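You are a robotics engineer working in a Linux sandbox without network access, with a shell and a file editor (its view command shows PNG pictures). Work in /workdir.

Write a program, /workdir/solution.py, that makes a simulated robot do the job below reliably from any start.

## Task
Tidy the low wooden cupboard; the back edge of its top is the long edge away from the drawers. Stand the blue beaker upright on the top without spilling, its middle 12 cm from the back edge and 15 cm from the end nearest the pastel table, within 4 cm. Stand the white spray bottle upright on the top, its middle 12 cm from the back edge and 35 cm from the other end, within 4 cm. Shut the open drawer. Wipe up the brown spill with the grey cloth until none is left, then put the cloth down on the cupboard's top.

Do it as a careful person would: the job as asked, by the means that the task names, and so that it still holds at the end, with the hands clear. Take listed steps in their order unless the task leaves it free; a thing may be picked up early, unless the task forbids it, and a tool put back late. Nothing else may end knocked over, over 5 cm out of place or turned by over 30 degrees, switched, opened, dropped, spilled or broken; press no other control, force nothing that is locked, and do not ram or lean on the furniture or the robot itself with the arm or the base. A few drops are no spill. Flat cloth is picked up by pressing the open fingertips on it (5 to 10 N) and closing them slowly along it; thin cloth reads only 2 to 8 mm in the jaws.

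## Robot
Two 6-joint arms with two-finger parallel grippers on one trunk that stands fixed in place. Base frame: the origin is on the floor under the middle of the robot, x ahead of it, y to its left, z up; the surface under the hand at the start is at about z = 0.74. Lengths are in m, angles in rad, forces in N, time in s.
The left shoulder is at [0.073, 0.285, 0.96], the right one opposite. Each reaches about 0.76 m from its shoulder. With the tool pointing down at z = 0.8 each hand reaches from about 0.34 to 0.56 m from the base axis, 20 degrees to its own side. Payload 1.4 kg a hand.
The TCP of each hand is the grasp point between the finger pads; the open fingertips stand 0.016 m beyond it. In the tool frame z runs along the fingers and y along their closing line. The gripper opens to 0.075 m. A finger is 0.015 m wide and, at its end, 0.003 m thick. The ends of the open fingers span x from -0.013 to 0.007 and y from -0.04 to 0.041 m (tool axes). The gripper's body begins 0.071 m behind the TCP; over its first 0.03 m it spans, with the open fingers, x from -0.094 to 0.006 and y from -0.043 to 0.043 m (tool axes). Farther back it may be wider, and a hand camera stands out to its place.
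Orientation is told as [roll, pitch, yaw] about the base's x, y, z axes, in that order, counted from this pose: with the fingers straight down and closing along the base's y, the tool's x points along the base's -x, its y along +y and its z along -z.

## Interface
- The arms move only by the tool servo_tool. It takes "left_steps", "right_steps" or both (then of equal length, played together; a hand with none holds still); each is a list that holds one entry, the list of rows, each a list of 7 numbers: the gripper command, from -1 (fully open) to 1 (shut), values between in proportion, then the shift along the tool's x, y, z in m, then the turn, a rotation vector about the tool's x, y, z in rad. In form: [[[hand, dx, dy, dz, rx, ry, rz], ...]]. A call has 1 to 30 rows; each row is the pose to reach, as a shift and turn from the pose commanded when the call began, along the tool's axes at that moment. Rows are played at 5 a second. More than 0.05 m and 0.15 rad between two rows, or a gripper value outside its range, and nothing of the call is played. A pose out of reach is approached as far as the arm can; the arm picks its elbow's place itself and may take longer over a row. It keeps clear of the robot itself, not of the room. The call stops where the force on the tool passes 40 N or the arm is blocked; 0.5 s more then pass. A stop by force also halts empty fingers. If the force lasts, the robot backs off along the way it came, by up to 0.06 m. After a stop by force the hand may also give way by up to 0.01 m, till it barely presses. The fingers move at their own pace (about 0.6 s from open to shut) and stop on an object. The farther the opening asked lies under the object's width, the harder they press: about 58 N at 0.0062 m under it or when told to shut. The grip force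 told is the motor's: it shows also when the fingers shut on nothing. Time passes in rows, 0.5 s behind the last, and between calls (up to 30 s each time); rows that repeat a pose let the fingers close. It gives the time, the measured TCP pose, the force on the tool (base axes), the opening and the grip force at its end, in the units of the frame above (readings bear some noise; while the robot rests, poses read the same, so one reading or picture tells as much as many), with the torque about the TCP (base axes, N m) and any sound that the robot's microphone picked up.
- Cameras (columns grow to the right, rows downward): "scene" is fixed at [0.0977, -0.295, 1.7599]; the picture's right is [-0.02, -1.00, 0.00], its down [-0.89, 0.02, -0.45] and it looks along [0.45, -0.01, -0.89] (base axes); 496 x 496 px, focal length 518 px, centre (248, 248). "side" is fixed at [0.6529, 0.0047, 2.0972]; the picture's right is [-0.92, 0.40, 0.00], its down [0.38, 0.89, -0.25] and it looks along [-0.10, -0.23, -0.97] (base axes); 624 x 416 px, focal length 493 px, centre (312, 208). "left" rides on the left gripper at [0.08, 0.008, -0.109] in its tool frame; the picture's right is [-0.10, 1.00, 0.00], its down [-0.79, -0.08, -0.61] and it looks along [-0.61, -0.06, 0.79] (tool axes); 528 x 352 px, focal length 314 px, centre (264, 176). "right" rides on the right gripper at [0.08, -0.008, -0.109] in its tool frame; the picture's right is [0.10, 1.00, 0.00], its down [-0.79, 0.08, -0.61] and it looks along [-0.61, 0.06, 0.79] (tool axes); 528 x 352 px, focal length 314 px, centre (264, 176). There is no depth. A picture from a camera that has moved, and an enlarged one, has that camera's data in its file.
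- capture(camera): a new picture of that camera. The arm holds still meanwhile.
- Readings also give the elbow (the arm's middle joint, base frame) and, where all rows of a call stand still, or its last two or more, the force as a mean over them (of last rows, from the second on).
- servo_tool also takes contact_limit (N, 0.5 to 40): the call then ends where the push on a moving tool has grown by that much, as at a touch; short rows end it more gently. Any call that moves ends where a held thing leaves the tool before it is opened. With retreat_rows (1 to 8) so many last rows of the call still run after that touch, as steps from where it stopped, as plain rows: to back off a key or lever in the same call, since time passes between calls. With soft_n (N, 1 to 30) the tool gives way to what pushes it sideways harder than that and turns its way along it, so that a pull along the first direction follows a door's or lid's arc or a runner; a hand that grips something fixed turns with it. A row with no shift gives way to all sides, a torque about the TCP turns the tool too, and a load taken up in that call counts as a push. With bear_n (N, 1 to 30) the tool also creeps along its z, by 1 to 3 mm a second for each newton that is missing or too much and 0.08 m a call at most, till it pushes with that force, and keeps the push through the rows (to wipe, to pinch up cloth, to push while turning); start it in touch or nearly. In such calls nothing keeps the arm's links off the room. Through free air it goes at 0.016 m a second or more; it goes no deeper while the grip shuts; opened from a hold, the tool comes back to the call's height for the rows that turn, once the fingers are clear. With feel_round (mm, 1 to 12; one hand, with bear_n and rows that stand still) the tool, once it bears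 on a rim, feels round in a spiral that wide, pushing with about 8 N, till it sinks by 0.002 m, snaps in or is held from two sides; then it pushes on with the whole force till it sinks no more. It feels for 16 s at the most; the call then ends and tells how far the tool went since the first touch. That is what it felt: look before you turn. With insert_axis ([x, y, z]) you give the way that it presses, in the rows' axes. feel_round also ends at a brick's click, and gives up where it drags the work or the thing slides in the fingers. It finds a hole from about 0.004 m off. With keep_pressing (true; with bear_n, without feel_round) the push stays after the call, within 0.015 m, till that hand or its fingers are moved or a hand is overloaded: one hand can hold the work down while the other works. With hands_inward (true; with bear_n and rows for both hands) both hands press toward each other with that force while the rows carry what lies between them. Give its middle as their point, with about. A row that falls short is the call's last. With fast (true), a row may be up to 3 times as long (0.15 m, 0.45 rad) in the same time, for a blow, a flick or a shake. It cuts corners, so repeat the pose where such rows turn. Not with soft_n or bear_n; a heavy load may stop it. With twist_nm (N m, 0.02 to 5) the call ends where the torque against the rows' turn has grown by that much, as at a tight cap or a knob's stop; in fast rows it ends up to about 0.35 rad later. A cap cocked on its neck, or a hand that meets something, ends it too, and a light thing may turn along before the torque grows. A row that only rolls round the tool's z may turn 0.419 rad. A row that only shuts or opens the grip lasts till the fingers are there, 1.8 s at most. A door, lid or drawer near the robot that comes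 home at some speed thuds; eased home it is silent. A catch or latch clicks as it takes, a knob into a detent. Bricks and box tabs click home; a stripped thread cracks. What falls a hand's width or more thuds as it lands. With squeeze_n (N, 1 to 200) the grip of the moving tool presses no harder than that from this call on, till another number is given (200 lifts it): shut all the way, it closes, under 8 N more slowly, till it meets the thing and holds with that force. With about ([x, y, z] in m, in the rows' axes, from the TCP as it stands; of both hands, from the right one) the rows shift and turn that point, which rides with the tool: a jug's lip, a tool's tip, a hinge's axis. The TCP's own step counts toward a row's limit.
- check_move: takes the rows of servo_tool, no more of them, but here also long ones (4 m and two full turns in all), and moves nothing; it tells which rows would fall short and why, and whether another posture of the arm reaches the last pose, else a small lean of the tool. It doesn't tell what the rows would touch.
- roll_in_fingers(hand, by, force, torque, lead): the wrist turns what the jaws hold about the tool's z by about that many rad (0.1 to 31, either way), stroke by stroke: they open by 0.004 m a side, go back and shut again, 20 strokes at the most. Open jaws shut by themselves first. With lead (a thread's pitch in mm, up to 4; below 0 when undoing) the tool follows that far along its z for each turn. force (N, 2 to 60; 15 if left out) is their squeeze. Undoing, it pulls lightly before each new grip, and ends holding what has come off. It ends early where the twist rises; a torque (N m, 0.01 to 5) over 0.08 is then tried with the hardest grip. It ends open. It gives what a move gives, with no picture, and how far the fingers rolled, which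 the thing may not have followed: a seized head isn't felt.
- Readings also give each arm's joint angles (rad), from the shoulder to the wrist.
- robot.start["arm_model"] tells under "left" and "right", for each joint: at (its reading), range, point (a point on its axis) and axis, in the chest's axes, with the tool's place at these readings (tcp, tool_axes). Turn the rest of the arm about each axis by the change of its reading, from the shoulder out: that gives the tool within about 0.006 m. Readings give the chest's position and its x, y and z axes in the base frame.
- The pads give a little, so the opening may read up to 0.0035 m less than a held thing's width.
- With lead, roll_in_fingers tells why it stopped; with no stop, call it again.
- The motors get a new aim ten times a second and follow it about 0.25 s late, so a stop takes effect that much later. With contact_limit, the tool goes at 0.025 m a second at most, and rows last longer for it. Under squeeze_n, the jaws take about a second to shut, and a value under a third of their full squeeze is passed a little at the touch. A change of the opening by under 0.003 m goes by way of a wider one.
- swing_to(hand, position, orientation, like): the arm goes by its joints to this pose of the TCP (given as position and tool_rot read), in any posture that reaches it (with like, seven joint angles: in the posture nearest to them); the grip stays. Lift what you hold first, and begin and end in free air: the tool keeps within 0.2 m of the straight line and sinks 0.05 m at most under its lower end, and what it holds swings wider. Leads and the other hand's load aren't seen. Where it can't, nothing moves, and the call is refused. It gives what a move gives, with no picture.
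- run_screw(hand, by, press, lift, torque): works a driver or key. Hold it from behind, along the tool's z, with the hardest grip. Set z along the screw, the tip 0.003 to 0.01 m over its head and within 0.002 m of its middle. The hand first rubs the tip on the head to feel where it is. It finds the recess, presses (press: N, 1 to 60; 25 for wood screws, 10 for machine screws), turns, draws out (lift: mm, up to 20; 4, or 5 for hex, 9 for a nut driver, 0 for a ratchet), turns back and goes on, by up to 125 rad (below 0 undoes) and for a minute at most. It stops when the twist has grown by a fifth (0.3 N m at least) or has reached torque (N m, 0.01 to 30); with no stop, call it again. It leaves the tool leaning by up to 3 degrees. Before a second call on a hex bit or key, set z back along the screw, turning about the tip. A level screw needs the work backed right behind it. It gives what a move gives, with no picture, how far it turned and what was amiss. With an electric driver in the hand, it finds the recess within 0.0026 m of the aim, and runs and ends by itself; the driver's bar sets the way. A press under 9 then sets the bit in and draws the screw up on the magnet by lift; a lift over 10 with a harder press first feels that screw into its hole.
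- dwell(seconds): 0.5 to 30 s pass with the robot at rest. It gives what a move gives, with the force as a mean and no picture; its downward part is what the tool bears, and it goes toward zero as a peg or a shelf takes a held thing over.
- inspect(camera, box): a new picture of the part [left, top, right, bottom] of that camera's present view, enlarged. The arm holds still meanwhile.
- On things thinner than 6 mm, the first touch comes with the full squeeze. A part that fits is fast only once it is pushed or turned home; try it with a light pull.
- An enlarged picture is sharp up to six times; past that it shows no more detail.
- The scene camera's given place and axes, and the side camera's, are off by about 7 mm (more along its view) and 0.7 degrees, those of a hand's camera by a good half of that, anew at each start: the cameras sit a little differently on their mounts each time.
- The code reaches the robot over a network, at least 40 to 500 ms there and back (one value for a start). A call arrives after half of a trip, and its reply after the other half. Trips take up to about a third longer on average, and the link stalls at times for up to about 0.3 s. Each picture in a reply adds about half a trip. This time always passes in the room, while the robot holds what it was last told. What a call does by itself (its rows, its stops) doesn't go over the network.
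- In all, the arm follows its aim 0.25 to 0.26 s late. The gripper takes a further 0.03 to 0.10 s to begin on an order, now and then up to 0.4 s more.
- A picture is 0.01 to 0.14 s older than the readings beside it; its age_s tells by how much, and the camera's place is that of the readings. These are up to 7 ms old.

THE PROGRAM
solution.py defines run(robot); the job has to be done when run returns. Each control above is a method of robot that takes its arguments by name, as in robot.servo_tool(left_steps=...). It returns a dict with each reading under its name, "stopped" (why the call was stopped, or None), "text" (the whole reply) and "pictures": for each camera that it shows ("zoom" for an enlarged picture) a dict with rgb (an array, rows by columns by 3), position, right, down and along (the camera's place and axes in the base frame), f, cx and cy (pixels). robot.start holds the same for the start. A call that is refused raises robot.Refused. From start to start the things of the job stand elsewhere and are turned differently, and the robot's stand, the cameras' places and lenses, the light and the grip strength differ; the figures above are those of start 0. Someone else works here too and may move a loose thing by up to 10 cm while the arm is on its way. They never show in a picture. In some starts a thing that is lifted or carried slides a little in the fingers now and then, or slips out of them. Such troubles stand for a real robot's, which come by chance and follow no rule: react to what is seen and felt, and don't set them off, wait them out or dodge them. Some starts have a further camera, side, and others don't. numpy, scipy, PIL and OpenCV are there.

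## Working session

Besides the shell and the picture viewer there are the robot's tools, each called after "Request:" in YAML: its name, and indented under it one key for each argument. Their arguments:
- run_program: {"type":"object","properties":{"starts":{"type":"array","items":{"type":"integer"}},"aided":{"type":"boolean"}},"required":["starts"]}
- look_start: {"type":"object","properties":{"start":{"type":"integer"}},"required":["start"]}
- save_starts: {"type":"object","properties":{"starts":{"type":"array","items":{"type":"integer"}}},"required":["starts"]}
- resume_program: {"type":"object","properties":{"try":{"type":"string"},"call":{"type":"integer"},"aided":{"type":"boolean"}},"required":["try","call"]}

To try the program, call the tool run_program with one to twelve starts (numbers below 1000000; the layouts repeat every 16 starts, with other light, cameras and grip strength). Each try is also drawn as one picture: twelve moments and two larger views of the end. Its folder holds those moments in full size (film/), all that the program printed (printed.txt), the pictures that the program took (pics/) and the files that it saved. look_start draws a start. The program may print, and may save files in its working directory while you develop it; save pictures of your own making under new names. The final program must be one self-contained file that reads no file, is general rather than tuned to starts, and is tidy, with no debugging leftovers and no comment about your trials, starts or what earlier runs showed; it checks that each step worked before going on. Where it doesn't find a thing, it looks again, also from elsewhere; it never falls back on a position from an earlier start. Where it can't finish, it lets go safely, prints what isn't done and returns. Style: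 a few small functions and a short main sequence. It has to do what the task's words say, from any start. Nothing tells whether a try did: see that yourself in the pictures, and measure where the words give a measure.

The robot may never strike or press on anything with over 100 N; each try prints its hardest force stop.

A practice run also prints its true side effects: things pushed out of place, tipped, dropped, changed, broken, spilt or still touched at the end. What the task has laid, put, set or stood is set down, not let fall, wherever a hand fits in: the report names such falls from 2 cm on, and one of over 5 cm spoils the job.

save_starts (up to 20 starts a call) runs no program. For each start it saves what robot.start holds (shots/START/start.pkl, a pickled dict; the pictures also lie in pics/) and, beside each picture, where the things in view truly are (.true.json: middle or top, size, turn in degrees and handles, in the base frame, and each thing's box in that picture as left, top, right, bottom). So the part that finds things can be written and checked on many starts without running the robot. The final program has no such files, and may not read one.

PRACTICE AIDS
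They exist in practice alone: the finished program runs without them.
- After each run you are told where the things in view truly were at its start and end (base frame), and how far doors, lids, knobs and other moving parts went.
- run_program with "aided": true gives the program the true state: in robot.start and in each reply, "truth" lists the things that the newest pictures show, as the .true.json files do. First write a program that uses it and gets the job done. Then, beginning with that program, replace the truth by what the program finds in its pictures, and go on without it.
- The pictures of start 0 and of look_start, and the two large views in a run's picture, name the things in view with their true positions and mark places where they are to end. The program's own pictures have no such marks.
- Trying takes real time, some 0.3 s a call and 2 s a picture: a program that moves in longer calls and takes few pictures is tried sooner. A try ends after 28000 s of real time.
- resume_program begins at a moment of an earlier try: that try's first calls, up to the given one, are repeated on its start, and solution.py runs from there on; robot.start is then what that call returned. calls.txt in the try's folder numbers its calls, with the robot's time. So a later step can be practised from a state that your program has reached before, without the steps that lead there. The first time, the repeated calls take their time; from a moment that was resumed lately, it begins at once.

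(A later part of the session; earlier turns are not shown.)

```bash
cd /workdir; ls; ls dev runs; cat dev/p1_model.py
```

```text
dev
pics
runs
shots
solution.py
start0
dev:
aid.py
cat.py
core0.py
exp1.py
exp2.py
exp3.py
exp4.py
exp5.py
exp6.py
exp7.py
exp8.py
fake.py
feas.py
k1.py
k2.py
k3.py
log.pkl
m1.png
m2.png
m3.png
mont.py
old_p1.py
old_p2.py
p1_model.py
p2_arm.py
pnp.py
showlog.py
truth.py
util.py
v.png
v2.png

runs:
002_start3
004_start18
004_start2
005_start14
005_start6
005_start8
006_start10
007_start1
008_start0
008_start1
008_start10
009_start0
010_start0
010_start1
010_start10
011_start0
012_start0
013_start0
014_start0
015_start0
016_start1
017_start0
018_start0
019_start0
020_start0
021_start1
022_start10
023_start1
import itertools

import cv2
import numpy as np
from scipy.spatial.transform import Rotation

UP = np.array([0.0, 0.0, 1.0])
TOP = 0.74                                    # height of the cupboard's top
END, BACK, FRONT = 0.45, 0.235, -0.235        # its edges in its own frame: x to the right, y to the back
DRAWER_LOW, DRAWER_HIGH = 0.285, 0.48


class Trouble(Exception):
    """A step did not work out."""


# ---------------------------------------------------------------- poses (4 x 4, base frame)

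def pose(position, yaw=0.0):
    result = np.eye(4)
    result[:3, :3] = Rotation.from_euler('z', yaw).as_matrix()
    result[:3, 3] = position
    return result


def tool_pose(position, yaw, tilt, roll=0.0):
    """The fingers lean out from straight down by tilt, toward the heading yaw."""
    angles = np.stack(np.broadcast_arrays(yaw, np.pi - tilt, roll), -1)
    result = np.tile(np.eye(4), angles.shape[:-1] + (1, 1))
    result[..., :3, :3] = Rotation.from_euler('ZYZ', angles).as_matrix()
    result[..., :3, 3] = position
    return result


def place(frame, points):
    return np.asarray(points, float) @ frame[:3, :3].T + frame[:3, 3]


def local(frame, points):
    return (np.asarray(points, float) - frame[:3, 3]) @ frame[:3, :3]


def shifted(frame, shift):
    result = frame.copy()
    result[..., :3, 3] += shift
    return result


def heading(angle):
    return np.stack([np.cos(angle), np.sin(angle), 0 * angle], -1)


def bearing(vector):
    return np.arctan2(vector[1], vector[0])


def between(start, end):
    """Closely spaced poses on the straight way from start to end."""
    shift = end[:3, 3] - start[:3, 3]
    spin = Rotation.from_matrix(end[:3, :3] @ start[:3, :3].T).as_rotvec()
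    count = int(max(np.linalg.norm(shift) / 0.004, np.linalg.norm(spin) / 0.015)) + 2
    parts = np.linspace(0, 1, count)[:, None]
    way = np.tile(start, (count, 1, 1))
    way[:, :3, :3] = Rotation.from_rotvec(parts * spin).as_matrix() @ start[:3, :3]
    way[:, :3, 3] += parts * shift
    return way


def through(*corners):
    return np.concatenate([between(a, b) for a, b in zip(corners, corners[1:])])


# ---------------------------------------------------------------- the arm's model
# A posture is (yaw, shoulder, elbow, wrist pitch, wrist bend, roll), alike for both arms.

SHOULDER = {'left': np.array([0.06, 0.3, 0.96]), 'right': np.array([0.06, -0.3, 0.96])}
HUB, UPPER, FORE, KINK, WRIST, HAND, CRANK = 0.02, 0.264, 0.2522, 0.2402, 0.074, 0.1663, 0.044
LOWEST = np.array([-2.5, -1.45, KINK + 0.2, -1.48, -1.45, -1.98])
HIGHEST = np.array([2.5, 2.0, 2.95, 1.48, 1.45, 1.98])
STIFFNESS = np.array([80.0, 80.0, 80.0, 10.0, 10.0, 10.0])    # N m per rad
BODY_BALLS = np.array([[-0.044, 0, -0.125, 0.034], [-0.085, 0, -0.09, 0.022], [0.085, 0, -0.117, 0.02],
                       [0.05, 0, -0.118, 0.012], [0.015, 0, -0.118, 0.012]]
                      + [[x, y, -0.075, 0.017] for x in (-0.008, -0.044, -0.08) for y in (-0.03, 0, 0.03)])
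FINGER_BALLS = np.array([[0, 0.002, 0.01, 0.007], [-0.002, 0.004, -0.008, 0.009], [-0.016, 0.004, -0.008, 0.009],
                         [-0.004, 0.009, -0.03, 0.012], [-0.036, 0.009, -0.03, 0.012], [-0.007, 0.014, -0.053, 0.015],
                         [-0.044, 0.014, -0.053, 0.015], [-0.08, 0.008, -0.055, 0.013]])


def forward(side, postures):
    """The tool poses of postures, and balls (x, y, z, radius) that cover the arm's links."""
    yaw, shoulder, elbow, pitch, bend, roll = np.atleast_2d(postures).T[..., None]
    out, across = heading(yaw[:, 0]), heading(yaw[:, 0] + np.pi / 2)

    def link(angle):
        return np.sin(angle) * out + np.cos(angle) * UP

    root = SHOULDER[side] + HUB * out
    knee = root + UPPER * link(shoulder)
    wrist = knee + FORE * link(shoulder + elbow - KINK)
    along, under = link(shoulder + elbow + pitch), link(shoulder + elbow + pitch + np.pi / 2)
    centre = wrist + WRIST * along
    z = np.cos(bend) * along + np.sin(bend) * across
    x = np.cos(roll) * under + np.sin(roll) * np.cross(z, under)
    tools = np.tile(np.eye(4), (len(z), 1, 1))
    tools[:, :3] = np.stack([x, np.cross(z, x), z, centre + HAND * z + CRANK * x], -1)
    bracket = knee + 0.06 * link(shoulder + elbow - np.pi / 2)
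    balls = [(root + t * (knee - root), 0.035) for t in (0.5, 0.75)] + [(knee, 0.05)]
    balls += [(bracket + t * (wrist - bracket), 0.042) for t in np.linspace(0, 1, 6)]
    balls += [(centre, 0.04), (centre - 0.055 * under, 0.04)]
    return tools, np.stack([np.column_stack([c, np.full(len(c), r)]) for c, r in balls], 1)


def inverse(side, tools):
    """The postures for tool poses; for those out of reach, the elbow is stretched."""
    x, _, z, position = np.reshape(tools, (-1, 4, 4))[:, :3].transpose(2, 0, 1)
    centre = position - HAND * z - CRANK * x - SHOULDER[side]
    yaw = bearing(centre.T)
    out, across = heading(yaw), heading(yaw + np.pi / 2)
    lean = (np.arctan2((z * out).sum(1), z[:, 2]) + 1) % (2 * np.pi) - 1
    far, high = (centre * out).sum(1) - HUB - WRIST * np.sin(lean), centre[:, 2] - WRIST * np.cos(lean)
    cosine = (far ** 2 + high ** 2 - UPPER ** 2 - FORE ** 2) / (2 * UPPER * FORE)
    fold = np.arccos(np.clip(cosine, -1, 1))
    shoulder = np.arctan2(far, high) - np.arctan2(FORE * np.sin(fold), UPPER + FORE * cosine)
    under = np.cos(lean)[:, None] * out - np.sin(lean)[:, None] * UP
    roll = np.arctan2((x * np.cross(z, under)).sum(1), (x * under).sum(1))
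    bend = np.arcsin(np.clip((z * across).sum(1), -1, 1))
    return np.column_stack([yaw, shoulder, fold + KINK, lean - shoulder - fold - KINK, bend, roll])


def slack(postures):
    """How far the nearest joint is from its limit."""
    return np.minimum(postures - LOWEST, HIGHEST - postures).min(-1)


def give(side, postures, force):
    """How far the soft joints yield to a force on the tool."""
    tips = [forward(side, postures + 1e-4 * joint)[0][:, :3, 3] for joint in np.eye(7, 6)]
    return np.stack([(tip - tips[-1]) @ force for tip in tips[:-1]], -1) / 1e-4 / STIFFNESS


def arm_balls(side, postures, gap, fingers=True):
    """Balls that cover the arm and its hand, for each posture."""
    tools, links = forward(side, postures)
    finger = FINGER_BALLS[FINGER_BALLS[:, 2] < (1 if fingers else -0.05)] + [0, gap / 2, 0, 0]
    hand = np.tile(np.vstack([BODY_BALLS, finger, finger * [1, -1, 1, 1]]), (len(tools), 1, 1))
    hand[..., :3] = hand[..., :3] @ tools[:, :3, :3].transpose(0, 2, 1) + tools[:, None, :3, 3]
    return np.concatenate([links, hand], 1)


# ---------------------------------------------------------------- keeping clear
# An obstacle is (frame, lowest corner, highest corner).

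TRUNK = [(np.eye(4), (-0.08, -0.425, 0.805), (0.17, 0.425, 0.855)),
         (np.eye(4), (-0.09, -0.09, 0.0), (0.09, 0.09, 0.81)),
         (np.eye(4), (-0.075, -0.04, 0.85), (0.005, 0.04, 1.6))]


def furniture(top, drawer):
    """The cupboard with its handles and drawer, and the bounds of the free room around it."""
    high = DRAWER_HIGH - TOP
    return [(top, (-END, FRONT, -TOP), (END, BACK, 0)),
            (top, (-0.055, FRONT - 0.048, -0.22), (0.055, FRONT, -0.04)),
            (top, (-END, FRONT - drawer, -TOP), (END, FRONT, high)),
            (top, (-0.095, FRONT - drawer - 0.048, -0.37), (0.095, FRONT, -0.35)),
            (top, (-2, -2, -TOP), (-END - 0.2, 2, 2)),
            (top, (-2, BACK + 0.2, -TOP), (2, 2, 2)),
            (top, (END + 0.15, -2, -TOP), (2, 2, 0.2))]


def clearance(balls, obstacles):
    """For each posture's balls, the least distance to any obstacle."""
    least = np.full(balls.shape[:-1], np.inf)
    for frame, low, high in obstacles:
        points = local(frame, balls[..., :3])
        outside = np.maximum(low - points, points - high)
        least = np.minimum(least, np.linalg.norm(np.maximum(outside, 0), axis=-1) + np.minimum(outside.max(-1), 0))
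    return (least - balls[..., 3]).min(-1)


def sweep(start, end, step=0.05):
    return np.linspace(start, end, int(np.abs(end - start).max() / step) + 2)


def route(start, end, free, rng):
    """Corner postures of a free way from start to end: two trees grow toward each other."""
    trees = ([[start]], [[end]])
    target = end
    for turn in range(1500):
        tips = []
        for tree in trees if turn % 2 else trees[::-1]:
            branch = min(tree, key=lambda b: np.abs(b[-1] - target).sum())
            line = sweep(branch[-1], target)
            target = line[max(np.argmin(np.append(free(line), False)) - 1, 0)]
            tips.append(branch + [target])
            tree.append(tips[-1])
        if np.allclose(tips[0][-1], tips[1][-1]):
            first, second = tips if turn % 2 else tips[::-1]
            return shortened(first + second[::-1], free)
        target = np.clip(rng.uniform(-0.3, 1.3) * (end - start) + start + rng.normal(0, 0.7, 6), LOWEST + 0.1, HIGHEST - 0.1)
    raise Trouble('no free way for the arm')


def shortened(corners, free):
    line = np.concatenate([sweep(a, b, 0.2) for a, b in zip(corners, corners[1:])])
    kept = [0]
    while kept[-1] < len(line) - 1:
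        ends = range(len(line) - 1, kept[-1] + 1, -1)
        kept.append(next((k for k in ends if free(sweep(line[kept[-1]], line[k])).all()), kept[-1] + 1))
    return line[kept]
```

```bash
cd /workdir/dev; cat p2_arm.py; cat aid.py; cat exp7.py
```

```text
# ---------------------------------------------------------------- moving

OPEN = 0.075
FOLDED = np.array([0.0, -0.75, 2.0, 0.75, 0.0, 0.0])
TIP = np.array([0.007, 0.0, 0.016])           # the fingers' foremost corner, in the tool's frame


class Cell:
    """The robot, its newest readings, and what is known of the room."""

    def __init__(self, robot):
        self.robot, self.reply = robot, robot.start
        self.rng = np.random.default_rng(0)
        self.top, self.drawer, self.things = None, 0.0, {}
        self.arms = [Arm(self, side) for side in SHOULDER]


class Arm:
    """One arm. Its joints are soft, so it is told to go beyond where it shall be."""

    def __init__(self, cell, side):
        self.cell, self.side, self.gap = cell, side, OPEN
        self.told, self.trim, self.force = self.posture, np.zeros(6), np.zeros(3)

    def reading(self, name):
        return self.cell.reply[f'{self.side}_{name}']

    @property
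    def tool(self):
        result = pose(self.reading('position'))
        result[:3, :3] = Rotation.from_euler('xyz', self.reading('tool_rot')).as_matrix() * [-1, 1, -1]
        return result

    @property
    def posture(self):
        joints, sign = self.reading('joint angles'), 1 if self.side == 'right' else -1
        return np.array([sign * joints[0], joints[1], joints[3], joints[4], sign * (np.pi / 2 - joints[5]), sign * joints[6]])

    def obstacles(self, but=None):
        cell = self.cell
        other = next(arm for arm in cell.arms if arm is not self)
        frame = pose(SHOULDER[other.side], other.posture[0])
        centres = local(frame, arm_balls(other.side, other.posture, OPEN)[0, :, :3])
        found = TRUNK + [(frame, centres.min(0) - 0.05, centres.max(0) + 0.05)]
        found += [(where, *BOUNDS[name]) for name, where in cell.things.items() if name != but]
        return found + furniture(cell.top, cell.drawer)

    def play(self, postures, step=0.03, **options):
        """Go through postures that begin with the present one; False if the robot stopped on the way."""
        told = postures + self.trim + give(self.side, postures, self.force)
        told += np.linspace(1, 0, len(told))[:, None] * (self.told - told[0])
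        told = thinned(self.side, told, step)
        for first in range(0, len(told), 30):
            rows = told[first:first + 30]
            steps = np.linalg.inv(forward(self.side, self.told)[0]) @ forward(self.side, rows)[0]
            table = np.column_stack([np.full(len(steps), 1 - 2 * self.gap / OPEN), steps[:, :3, 3],
                                     Rotation.from_matrix(steps[:, :3, :3]).as_rotvec()])
            self.cell.reply = self.cell.robot.servo_tool(**{self.side + '_steps': [table.tolist()]}, **options)
            self.show(self.told, rows, postures[-1], options)  #DBG
            if self.cell.reply['stopped']:
                self.told = self.posture
                return False
            self.told = rows[-1]
        return True

    def move(self, *corners, step=0.02, **options):
        if not self.play(inverse(self.side, through(self.tool, *corners)), step, **options):
            raise Trouble(f'the {self.side} arm was stopped: {self.cell.reply["stopped"]}')

    def settle(self, target, within=0.003):
        for _ in range(3):
            if np.linalg.norm(self.tool[:3, 3] - target[:3, 3]) > within:
                self.trim += 0.8 * (inverse(self.side, target)[0] - self.posture)
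                self.move(target, step=0.01)

    def grip(self, gap, **options):
        self.gap = gap
        row = [1 - 2 * gap / OPEN, 0, 0, 0, 0, 0, 0]
        self.cell.reply = self.cell.robot.servo_tool(**{self.side + '_steps': [[row]]}, **options)
        self.show(self.told, [self.told], self.posture, 'grip')  #DBG
        return self.reading('finger_gap')

    def travel(self, goal):
        """Go to a posture, well clear of everything."""
        ends, obstacles = np.array([self.posture, goal]), self.obstacles()

        def room(postures):
            return clearance(arm_balls(self.side, postures, self.gap), obstacles)

        tight = room(ends) - 0.003

        def free(postures):
            apart = np.abs(postures[:, None] - ends).max(-1)
            return room(postures) > np.minimum((tight + 0.06 * np.maximum(apart - 0.15, 0)).min(1), 0.04)

        corners = route(*ends, free, self.cell.rng)
        self.trim = np.zeros(6)
        if not self.play(np.concatenate([sweep(a, b, 0.005) for a, b in zip(corners, corners[1:])])):
            raise Trouble(f'the {self.side} arm was stopped: {self.cell.reply["stopped"]}')

    def show(self, before, rows, goal, tag):  #DBG
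        r = self.cell.reply  #DBG
        err = (1000 * (self.tool[:3, 3] - forward(self.side, goal)[0][0, :3, 3])).round()  #DBG
        MOVES.append((self.side, before, np.array(rows), goal, self.posture, self.force.copy(), self.reading('force'), self.reading('moment'), r['stopped']))  #DBG
        print('   ', self.side[0], len(rows), 't', r['time'], self.reading('position'), 'err', err, 'F', self.reading('force'), 'gap', self.reading('finger_gap'), 'q', self.posture.round(2), 'lag', (1000 * (self.posture - rows[-1])).round(), tag or '', r['stopped'] or '', [l for l in r['text'].split('\n') if not l.startswith(('left', 'right', 'chest', 'time'))] or '')  #DBG
MOVES = []  #DBG


def thinned(side, postures, step):
    """Evenly spread postures of a dense way, no farther apart than a row may be."""
    way = forward(side, postures)[0]
    shifts = np.linalg.norm(np.diff(way[:, :3, 3], axis=0), axis=1)
    turns = Rotation.from_matrix(way[1:, :3, :3] @ way[:-1, :3, :3].transpose(0, 2, 1)).magnitude()
    length = np.append(0, np.cumsum(np.maximum(shifts, 0.3 * turns) / step + 1e-9))
    marks = np.linspace(0, length[-1], int(length[-1]) + 2)[1:]
    return np.column_stack([np.interp(marks, length, joint) for joint in postures.T])


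def best(value, low, high, rng, count=400, rounds=6):
    """The parameters between low and high with the highest value: sampled, then narrowed down."""
    tried = rng.uniform(low, high, (5 * count, len(low)))
    for spread in np.geomspace(0.15, 0.015, rounds):
        values = value(tried)
        order = np.argsort(-values)[:20]
        found = values[order[0]], tried[order[0]]
        noise = rng.normal(0, spread, (count, len(low))) * np.subtract(high, low)
        tried = np.vstack([tried[order], np.clip(tried[rng.choice(order, count)] + noise, low, high)])
    return found


def way_room(side, ways, gap, obstacles, fingers=True):
    """For each way (poses in a row), the least clearance along it; far below zero where it is out of reach."""
    postures = inverse(side, ways).reshape(len(ways), -1, 6)
    room = slack(postures).min(1)
    room[np.abs(np.diff(postures, axis=1)).max((1, 2), initial=0) > 1.2] = -9
    good = room > 0
    room -= 1
    if good.any():
        balls = arm_balls(side, postures[good].reshape(-1, 6), gap, fingers)
        room[good] = clearance(balls, obstacles).reshape(good.sum(), -1).min(1)
    return room


def tip_at(position, yaw, tilt, roll=0.0):
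    """The tool pose that has the fingers' foremost corner at this position."""
    result = tool_pose(position, yaw, tilt, roll)
    result[..., :3, 3] -= result[..., :3, :3] @ TIP
    return result

import pickle
np.set_printoptions(precision=4,suppress=True,linewidth=250)
BOUNDS={'beaker':((-.045,-.045,0),(.045,.045,.13)),'bottle':((-.052,-.03,0),(.06,.03,.27)),'sponge':((-.05,-.05,0),(.05,.05,.035))}
LOG=[]; TRUE={}
def true_things(cell):
    r=cell.robot.capture(camera='scene')
    for t in (cell.robot.start.get('truth',[]) if not TRUE else [])+r['truth']: TRUE[t['name']]=t
    LOG.append(('scene','scene',r['pictures']['scene'],None,r['truth']))
    T=TRUE
    c=T['low cupboard top']; yaw=np.radians(c['yaw']); o=np.array(c['top'])
    if heading(yaw+np.pi/2)@o<0: yaw+=np.pi
    cell.top=pose(o-0.008*heading(yaw+np.pi/2),yaw)
    if 'top low cupboard drawer' in T: cell.drawer=T['top low cupboard drawer']['now']
    fl=lambda p:np.array([p[0],p[1],TOP])
    if 'water beaker' in T: cell.things['beaker']=pose(fl(T['water beaker']['centre']))
    if 'cleaning spray' in T:
        y=np.radians(T['cleaning spray']['yaw'])+np.pi
        cell.things['bottle']=pose(fl(T['cleaning spray']['centre'])-0.003*heading(y),y)
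    if 'sponge' in T: cell.things['sponge']=pose(fl(T['sponge']['centre']),yaw)
    return T
def dump(): pickle.dump((LOG,MOVES),open('log.pkl','wb'))
def snap(arm,tag,names=('water beaker','cleaning spray'),cam=None):
    cam=cam or arm.side
    r=arm.cell.robot.capture(camera=cam); LOG.append((tag,cam,r['pictures'][cam],arm.tool,r['truth'])); dump()
    print(tag,[(t['name'],t['centre'],t.get('tilt'),t.get('now')) for t in r['truth'] if t['name'] in names])
def park(arm): arm.travel(FOLDED+[0.9 if arm.side=='left' else -0.9,0,0,0,0,0])
def beaker_grasp(at,yaw,p):
    tilt,wall=p[...,0],np.sign(p[...,1])
    tip=at+(0.043*wall)[...,None]*heading(yaw+np.pi/2)+(0.031*tilt-0.018)[...,None]*heading(yaw)+(0.13-0.024)*UP
    return tip_at(tip,yaw,tilt)
def bottle_grasp(at,yaw,p):
    return tip_at(at+p[...,1:2]*heading(yaw)+p[...,4:5]*UP,yaw,p[...,0])
def plan(cell,name,goal):
    at=cell.things[name][:3,3]; found=[]
    for arm in cell.arms:
        side=arm.side
        ob=arm.obstacles(name); b0,b1=bearing(at-SHOULDER[side]),bearing(goal-SHOULDER[side])
        def ways(p):
            g=beaker_grasp if name=='beaker' else bottle_grasp
            W=[g(at+t*(goal-at),(1-t)*(b0+p[...,2])+t*(b1+p[...,3]),p) for t in (0,0.5,1)]
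            aw=lambda T:shifted(T,0.06*UP if name=='beaker' else -0.08*T[...,:3,2])
            return np.stack([aw(W[0]),*W,aw(W[2])],-3)
        def value(p):
            W=ways(p)
            room=np.minimum(way_room(side,W,OPEN,ob),0.04)-0.05*np.maximum(0.9-inverse(side,W)[:,2].reshape(len(p),-1).min(1),0)**2
            if name=='beaker': return room-0.03*(p[:,0]-0.45)**2-0.01*(p[:,2]**2+p[:,3]**2)
            return room-0.1*(p[:,0]-1.65)**2-0.02*(p[:,2]**2+p[:,3]**2)+2*p[:,1]
        lo,hi=([0.1,-1,-1,-1],[1.35,1,1,1]) if name=='beaker' else ([1.5,0.004,-.8,-.8,0.168],[1.85,0.014,.8,.8,0.168])
        v,p=best(value,lo,hi,cell.rng); found.append((v,arm,p,ways(p)))
    v,arm,p,W=max(found,key=lambda f:f[0]); print('plan',name,v,arm.side,p)
    return arm,W
def run(robot):
    cell=Cell(robot); true_things(cell)
    for arm in cell.arms: park(arm)
    for name,g in (('beaker',(0.3,0.115,0)),('bottle',(-0.1,0.115,0))):
        true_things(cell); goal=place(cell.top,g)
        arm,W=plan(cell,name,goal)
        far=shifted(W[0],-0.05*W[0][:3,2])
        if slack(inverse(arm.side,far))<0: far=W[0]
        arm.travel(inverse(arm.side,far)[0]); snap(arm,name+' far')
        arm.move(W[0]); arm.settle(W[0]); snap(arm,name+' near')
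        mid=W[0].copy(); mid[:3,3]=(W[0][:3,3]+W[1][:3,3])/2
        arm.move(mid,step=0.01); arm.settle(mid); snap(arm,name+' mid')
        arm.move(W[1],step=0.01); arm.settle(W[1]); snap(arm,name+' at')
        arm.grip(0,squeeze_n=200); snap(arm,name+' shut')
        up=shifted(W[1],0.035*UP)
        for w in np.arange(2,12,1.):
            arm.force=w*UP; arm.move(up,step=0.008); print('w',w)
            if arm.tool[2,3]>up[2,3]-0.008: break
        snap(arm,name+' up')
        arm.move(shifted(W[2],0.035*UP),step=0.01); snap(arm,name+' half')
        arm.move(shifted(W[3],0.035*UP),step=0.01); arm.settle(shifted(W[3],0.035*UP),0.006); snap(arm,name+' over')
        arm.move(W[3],step=0.005); snap(arm,name+' down')
        arm.force=0*UP; arm.trim*=0; arm.move(W[3],step=0.008); snap(arm,name+' rest')
        arm.grip(OPEN); snap(arm,name+' open')
        arm.move(W[4],step=0.01); snap(arm,name+' away')
        true_things(cell); print('RESULT',name,(cell.things[name][:3,3]-goal).round(3))
        park(arm)
    dump()
```

```bash
cd /workdir/dev; cat exp8.py; cat fake.py; cat util.py; cat truth.py; cat showlog.py; cat core0.py | head -80
```

```text
def run(robot):
    Arm.show=lambda *a:None
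    cell=Cell(robot); arm=max(cell.arms,key=lambda a:a.reading('grip_force')); arm.gap=0
    W=arm.tool; N=('cleaning spray',); s=arm.side
    q0=inverse(s,W)
    for w,over in ((12,0),(13,0),(11.5,2.5)):
        top=(q0+give(s,q0,w*UP))[0]; hi=(q0+give(s,q0,(w+over)*UP))[0]
        rows=np.vstack([np.linspace(arm.told,hi,7)[1:],np.linspace(hi,top,4),[top]*12])
        steps=np.linalg.inv(forward(s,arm.told)[0])@forward(s,rows)[0]
        table=np.column_stack([np.ones(len(rows)),steps[:,:3,3],Rotation.from_matrix(steps[:,:3,:3]).as_rotvec()])
        cell.reply=r=robot.servo_tool(**{s+'_steps':[table.tolist()]}); arm.told=arm.posture if cell.reply['stopped'] else rows[-1]
        print(w,over,'lead',(forward(s,top)[0][0,:3,3]-W[:3,3]).round(3),{k:v for k,v in r.items() if 'mean' in k and k.startswith(s)},r["stopped"],r["time"],arm.reading("finger_gap"),arm.reading("force"),rows[-1].round(2),robot.check_move(**{s+"_steps":[table.tolist()]})["text"],arm.tool[:3,3]-W[:3,3],(arm.posture-q0[0]).round(3))
        arm.play(inverse(s,through(arm.tool,W)),0.02); MOVES.clear()
    snap(arm,'',N,'scene')
"""kinematic stand-in for the robot, to catch slips in the code before a real try"""
import numpy as np,pickle,json,glob,sys,importlib.util,time
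from scipy.spatial.transform import Rotation
from truth import truth
def loadsol(f='/workdir/solution.py'):
    sp=importlib.util.spec_from_file_location('sol',f); S=importlib.util.module_from_spec(sp); sp.loader.exec_module(S); return S
class Fake:
    class Refused(Exception): pass
    def __init__(s,S,i):
        s.S=S; s.start=pickle.load(open(f'/workdir/shots/{i}/start.pkl','rb')); s.start['truth']=list(truth(i).values()); s.r=dict(s.start); s.rows=0
    def servo_tool(s,left_steps=None,right_steps=None,**kw):
        S=s.S; s.r=dict(s.r)
        for side,st in(('left',left_steps),('right',right_steps)):
            if not st: continue
            rows=np.array(st[0]); assert len(rows)<=30; s.rows+=len(rows)
            T=S.pose(s.r[side+'_position']); T[:3,:3]=Rotation.from_euler('xyz',s.r[side+'_tool_rot']).as_matrix()*[-1,1,-1]
            P=np.vstack([np.zeros(6),rows[:,1:]]); assert np.linalg.norm(np.diff(P[:,:3],axis=0),axis=1).max()<0.05
            R=Rotation.from_rotvec(P[:,3:]); assert (R[:-1].inv()*R[1:]).magnitude().max()<0.15
            D=S.pose(rows[-1,1:4]); D[:3,:3]=R[-1].as_matrix(); T=T@D
            q=S.inverse(side,T)[0]
            if (q<[-2.58,-1.54,0.2403,-1.54,-1.54,-2.06]).any() or (q>[2.58,2.06,3.05,1.54,1.54,2.06]).any(): print('FAKE: unreachable',T[:3,3]); continue
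            g=1 if side=='right' else -1
            s.r[side+'_position']=T[:3,3].round(4).tolist(); s.r[side+'_tool_rot']=Rotation.from_matrix(T[:3,:3]*[-1,1,-1]).as_euler('xyz').round(3).tolist()
            s.r[side+'_joint angles']=[g*q[0],q[1],0,q[2],q[3],np.pi/2-g*q[4],g*q[5]]; s.r[side+'_finger_gap']=(1-rows[-1,0])*0.0375
        return s.r
    def dwell(s,**k): return s.r
    def capture(s,camera): return s.start
if __name__=='__main__':
    import io,contextlib,warnings; warnings.simplefilter('ignore')
    S=loadsol()
    for i in map(int,sys.argv[1:]):
        f=Fake(S,i); b=io.StringIO(); t=time.time()
        try:
            with contextlib.redirect_stdout(b): S.run(f)
        finally: print(i,round(time.time()-t,1),'s rows',f.rows,'\n  '.join(l for l in b.getvalue().split('\n') if l.startswith(('plan','FAKE'))))
import pickle,json,numpy as np,cv2
from truth import truth,frame
np.set_printoptions(precision=4,suppress=True,linewidth=200)
def load(i): return pickle.load(open(f'/workdir/shots/{i}/start.pkl','rb'))
def loadpic(f):
    p={k:(np.array(v) if isinstance(v,list) else v) for k,v in json.load(open(f[:-4]+'.json')).items()}
    p['rgb']=cv2.imread(f)[:,:,::-1].copy(); return p
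def proj(p,X):
    c=np.asarray(X,float)-p['position']; z=c@p['along']
    return np.stack([p['cx']+p['f']*(c@p['right'])/z,p['cy']+p['f']*(c@p['down'])/z],-1)
def ray(p,xy):
    xy=np.asarray(xy,float)
    return p['along']+((xy[...,0:1]-p['cx'])*p['right']+(xy[...,1:2]-p['cy'])*p['down'])/p['f']
def rect(p,o,a,b,ra,rb,res,grid=0.05):
    A=np.arange(ra[0],ra[1],res);B=np.arange(rb[1],rb[0],-res)
    X=np.array(o)+A[None,:,None]*np.array(a)+B[:,None,None]*np.array(b)
    m=(proj(p,X)-0.5).astype(np.float32)
    im=cv2.remap(np.ascontiguousarray(p['rgb'][:,:,::-1]),m[...,0],m[...,1],cv2.INTER_CUBIC)
    if grid:
        ov=im.copy()
        for g in np.arange(np.ceil(ra[0]/grid),ra[1]/grid):
            x=int(round((g*grid-ra[0])/res)); cv2.line(ov,(x,0),(x,im.shape[0]),(0,255,0),1)
            if g%2==0: cv2.putText(im,f'{g*grid:.2f}',(x-12,10),0,0.35,(0,255,255),1);cv2.putText(ov,f'{g*grid:.2f}',(x-12,10),0,0.35,(0,255,255),1)
        for g in np.arange(np.ceil(rb[0]/grid),rb[1]/grid):
            y=int(round((rb[1]-g*grid)/res)); cv2.line(ov,(0,y),(im.shape[1],y),(0,255,0),1)
            if g%2==0: cv2.putText(im,f'{g*grid:.2f}',(0,y+3),0,0.35,(0,255,255),1);cv2.putText(ov,f'{g*grid:.2f}',(0,y+3),0,0.35,(0,255,255),1)
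        im=cv2.addWeighted(im,0.75,ov,0.25,0)
    return im
def tile(ims,n):
    ims=list(ims)
    H=max(i.shape[0] for i in ims);W=max(i.shape[1] for i in ims)
    ims=[np.pad(i,((0,H-i.shape[0]),(0,W-i.shape[1]),(0,0))) for i in ims]
    while len(ims)%n: ims.append(ims[0]*0)
    return np.vstack([np.hstack(ims[k:k+n]) for k in range(0,len(ims),n)])
import json,glob,pickle,numpy as np
def truth(i):
    T={}
    for f in sorted(glob.glob(f'/workdir/shots/{i}/pics/*.true.json')):
        for t in json.load(open(f))['things']: T.setdefault(t['name'],t)
    return T
def frame(T):
    c=T['low cupboard top']; a=np.array(T['top low cupboard drawer']['axis']); a/=np.linalg.norm(a)
    yaw=np.radians(c['yaw']); u=np.array([np.cos(yaw),np.sin(yaw),0])
    v=np.cross([0,0,1],u)
    if v@a>0: v=-v;u=-u   # v points to back, u to the right
    return np.array(c['top']),u,v
if __name__=='__main__':
  np.set_printoptions(precision=3,suppress=True,linewidth=200)
  for i in range(16):
    T=truth(i); s=pickle.load(open(f'/workdir/shots/{i}/start.pkl','rb'))
    o,u,v=frame(T)
    L=lambda p:np.array([(np.array(p)-o)@u,(np.array(p)-o)@v,p[2]])
    print('==',i,'top',o,T['low cupboard top']['size'],T['low cupboard top']['yaw'],'robot in cup',L([0,0,0]),'chest',s['chest position'], 'cams',list(s['pictures']))
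    print('   hands',s['left_position'],s['left_tool_rot'],s['right_position'],s['right_tool_rot'], 'Lsh',L([.06,.3,0]),'Rsh',L([.06,-.3,0]))
    for n,t in T.items():
        if n in('water beaker','cleaning spray'): print('  ',n,t['centre'],L(t['centre']),t['size'],t['yaw'])
        elif 'drawer' in n: print('  ',n,t['centre'],t['handles'],L(t['handles'][0]),t['now'])
        elif n in('dusting rag','sponge'): print('  ',n,t['centre'],L(t['centre']))
        elif 'cupboard' not in n: print('  ',n,t)
import sys,pickle,cv2,numpy as np
from util import tile
# showlog.py out ncols scale pattern logs...
out,n,sc,pat=sys.argv[1],int(sys.argv[2]),float(sys.argv[3]),sys.argv[4].split(',')
ims=[]
for f in sys.argv[5:]:
    LOG=pickle.load(open(f'/workdir/runs/{f}/log.pkl','rb'))[0]
    for tag,cam,p,T,tr in LOG:
        if any(q in tag for q in pat):
            im=cv2.resize(np.ascontiguousarray(p['rgb'][:,:,::-1]),None,fx=sc,fy=sc,interpolation=cv2.INTER_AREA); cv2.putText(im,f[3:]+' '+tag,(3,14),0,0.45,(0,255,255),1); ims.append(im)
cv2.imwrite(out,tile(ims,n))
import numpy as np, cv2, pickle
from scipy.spatial.transform import Rotation
np.set_printoptions(precision=4,suppress=True,linewidth=200)
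UP = np.array([0., 0., 1.])
DOWN = np.diag([-1., 1., -1.])
SHOULDER = {'left': np.array([0.06, 0.3, 0.96]), 'right': np.array([0.06, -0.3, 0.96])}
HUB, UPPER, FORE, KINK, WRIST, HAND, CRANK = 0.02, 0.264, 0.2522, 0.2402, 0.074, 0.1663, 0.044
LOW = np.array([-2.58, -1.535, 0.035, -1.535, -1.535, -2.059])
HIGH = np.array([2.58, 2.059, 3.054, 1.535, 1.535, 2.059])
def unit(v): return v/np.linalg.norm(v,axis=-1,keepdims=True)
def heading(a): return np.array([np.cos(a),np.sin(a),0.])
def forward(side,q):
    yaw,sh,el,pitch,bend,roll=q
    out,across=heading(yaw),heading(yaw+np.pi/2)
    link=lambda a: np.sin(a)*out+np.cos(a)*UP
    s=SHOULDER[side]+HUB*out; e=s+UPPER*link(sh); p=e+FORE*link(sh+el-KINK)
    d=link(sh+el+pitch); w=p+WRIST*d
    z=np.cos(bend)*d+np.sin(bend)*across; n=link(sh+el+pitch+np.pi/2)
    x=np.cos(roll)*n+np.sin(roll)*np.cross(z,n)
    return w+HAND*z+CRANK*x, np.column_stack([x,np.cross(z,x),z]), (s,e,p,w)
def inverse(side,pos,R):
    x,z=R[:,0],R[:,2]
    w=pos-HAND*z-CRANK*x-SHOULDER[side]
    yaw=np.arctan2(w[1],w[0]); out,across=heading(yaw),heading(yaw+np.pi/2)
    bend=np.arcsin(np.clip(z@across,-1,1)); a=np.arctan2(z@out,z[2])
    if a<-1.0: a+=2*np.pi
    r,h=w@out-HUB-WRIST*np.sin(a), w[2]-WRIST*np.cos(a)
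    c=(r*r+h*h-UPPER**2-FORE**2)/(2*UPPER*FORE)
    if abs(c)>1: return None
    k=np.arccos(c); sh=np.arctan2(r,h)-np.arctan2(FORE*np.sin(k),UPPER+FORE*np.cos(k))
    n=np.cos(a)*out-np.sin(a)*UP
    q=np.array([yaw,sh,k+KINK,a-sh-k-KINK,bend,np.arctan2(x@np.cross(z,n),x@n)])
    return q if np.all(q>=LOW) and np.all(q<=HIGH) else None
def read_q(side,r):
    j=r[side+'_joint angles']; s=1 if side=='right' else -1
    return np.array([s*j[0],j[1],j[3],j[4],-s*(j[5]-np.pi/2),s*j[6]])
def read_pose(side,r):
    return np.array(r[side+'_position']), Rotation.from_euler('xyz',r[side+'_tool_rot']).as_matrix()@DOWN
def tool(azimuth,tilt,roll=0.):
    "z leans out by tilt from straight down toward azimuth"
    return Rotation.from_euler('ZY',[azimuth,-tilt]).as_matrix()@DOWN@Rotation.from_euler('z',roll).as_matrix()
class Arm:
    def __init__(s,robot,side): s.robot,s.side,s.r,s.grip=robot,side,robot.start,-1
    def pose(s): return read_pose(s.side,s.r)
    def q(s): return read_q(s.side,s.r)
    def play(s,poses,**kw):
        for k in range(0,len(poses),30):
            p0,R0=s.pose() if k==0 else poses[k-1]
            rows=[[s.grip,*(R0.T@(p-p0)),*Rotation.from_matrix(R0.T@R).as_rotvec()] for p,R in poses[k:k+30]]
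            s.r=s.robot.servo_tool(**{s.side+'_steps':[[[float(v) for v in r] for r in rows]]},**kw)
            if s.r['stopped']: print('stopped',s.r['stopped']); return False
        return True
    def line(s,p,R=None,step=0.03,turn=0.1,**kw):
        p0,R0=s.pose(); R=R0 if R is None else R
        w=Rotation.from_matrix(R0.T@R).as_rotvec()
        n=int(max(np.linalg.norm(p-p0)/step,np.linalg.norm(w)/turn))+1
        return s.play([(p0+(p-p0)*t,R0@Rotation.from_rotvec(w*t).as_matrix()) for t in np.arange(1,n+1)/n],**kw)
    def joints(s,q,**kw):
        q0=s.q(); q=np.array(q,float); n=1
        while True:
            P=[forward(s.side,q0+(q-q0)*t)[:2] for t in np.arange(n+1)/n]
            if all(np.linalg.norm(a[0]-b[0])<0.042 and Rotation.from_matrix(a[1].T@b[1]).magnitude()<0.125 for a,b in zip(P,P[1:])): break
            n+=1
        return s.play(P[1:],**kw)
    def hand(s,gap,**kw):
        s.grip=float(np.clip(1-2*gap/0.075,-1,1)); return s.play([s.pose()]*2,**kw)
    def show(s,tag=''):
        r=s.r; k=s.side+'_'
        print(tag,'t',r['time'],'p',r[k+'position'],'rot',r[k+'tool_rot'],'F',r[k+'force'],'M',r[k+'moment'],'gap',r[k+'finger_gap'],r[k+'grip_force'],'q',s.q(),r['stopped'],r.get('sound'))
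def project(p,X):
    c=np.asarray(X,float)-p['position']; z=c@p['along']
    return np.stack([p['cx']+p['f']*(c@p['right'])/z,p['cy']+p['f']*(c@p['down'])/z],-1)
def zoom(robot,cam,X,size):
    p=robot.start['pictures'][cam]; x,y=project(p,X); h=p['f']*size/((X-p['position'])@p['along'])
    H,W=p['rgb'].shape[:2]
    return robot.inspect(camera=cam,box=[int(max(0,x-h)),int(max(0,y-h)),int(min(W,x+h)),int(min(H,y+h))])['pictures']['zoom']
def cup_frame(T):
    c=T['low cupboard top']; yaw=np.radians(c['yaw']); u=heading(yaw); v=np.cross(UP,u); o=np.array(c['top'])
    if v@o<0: u,v=-u,-v
    return o,u,v
```

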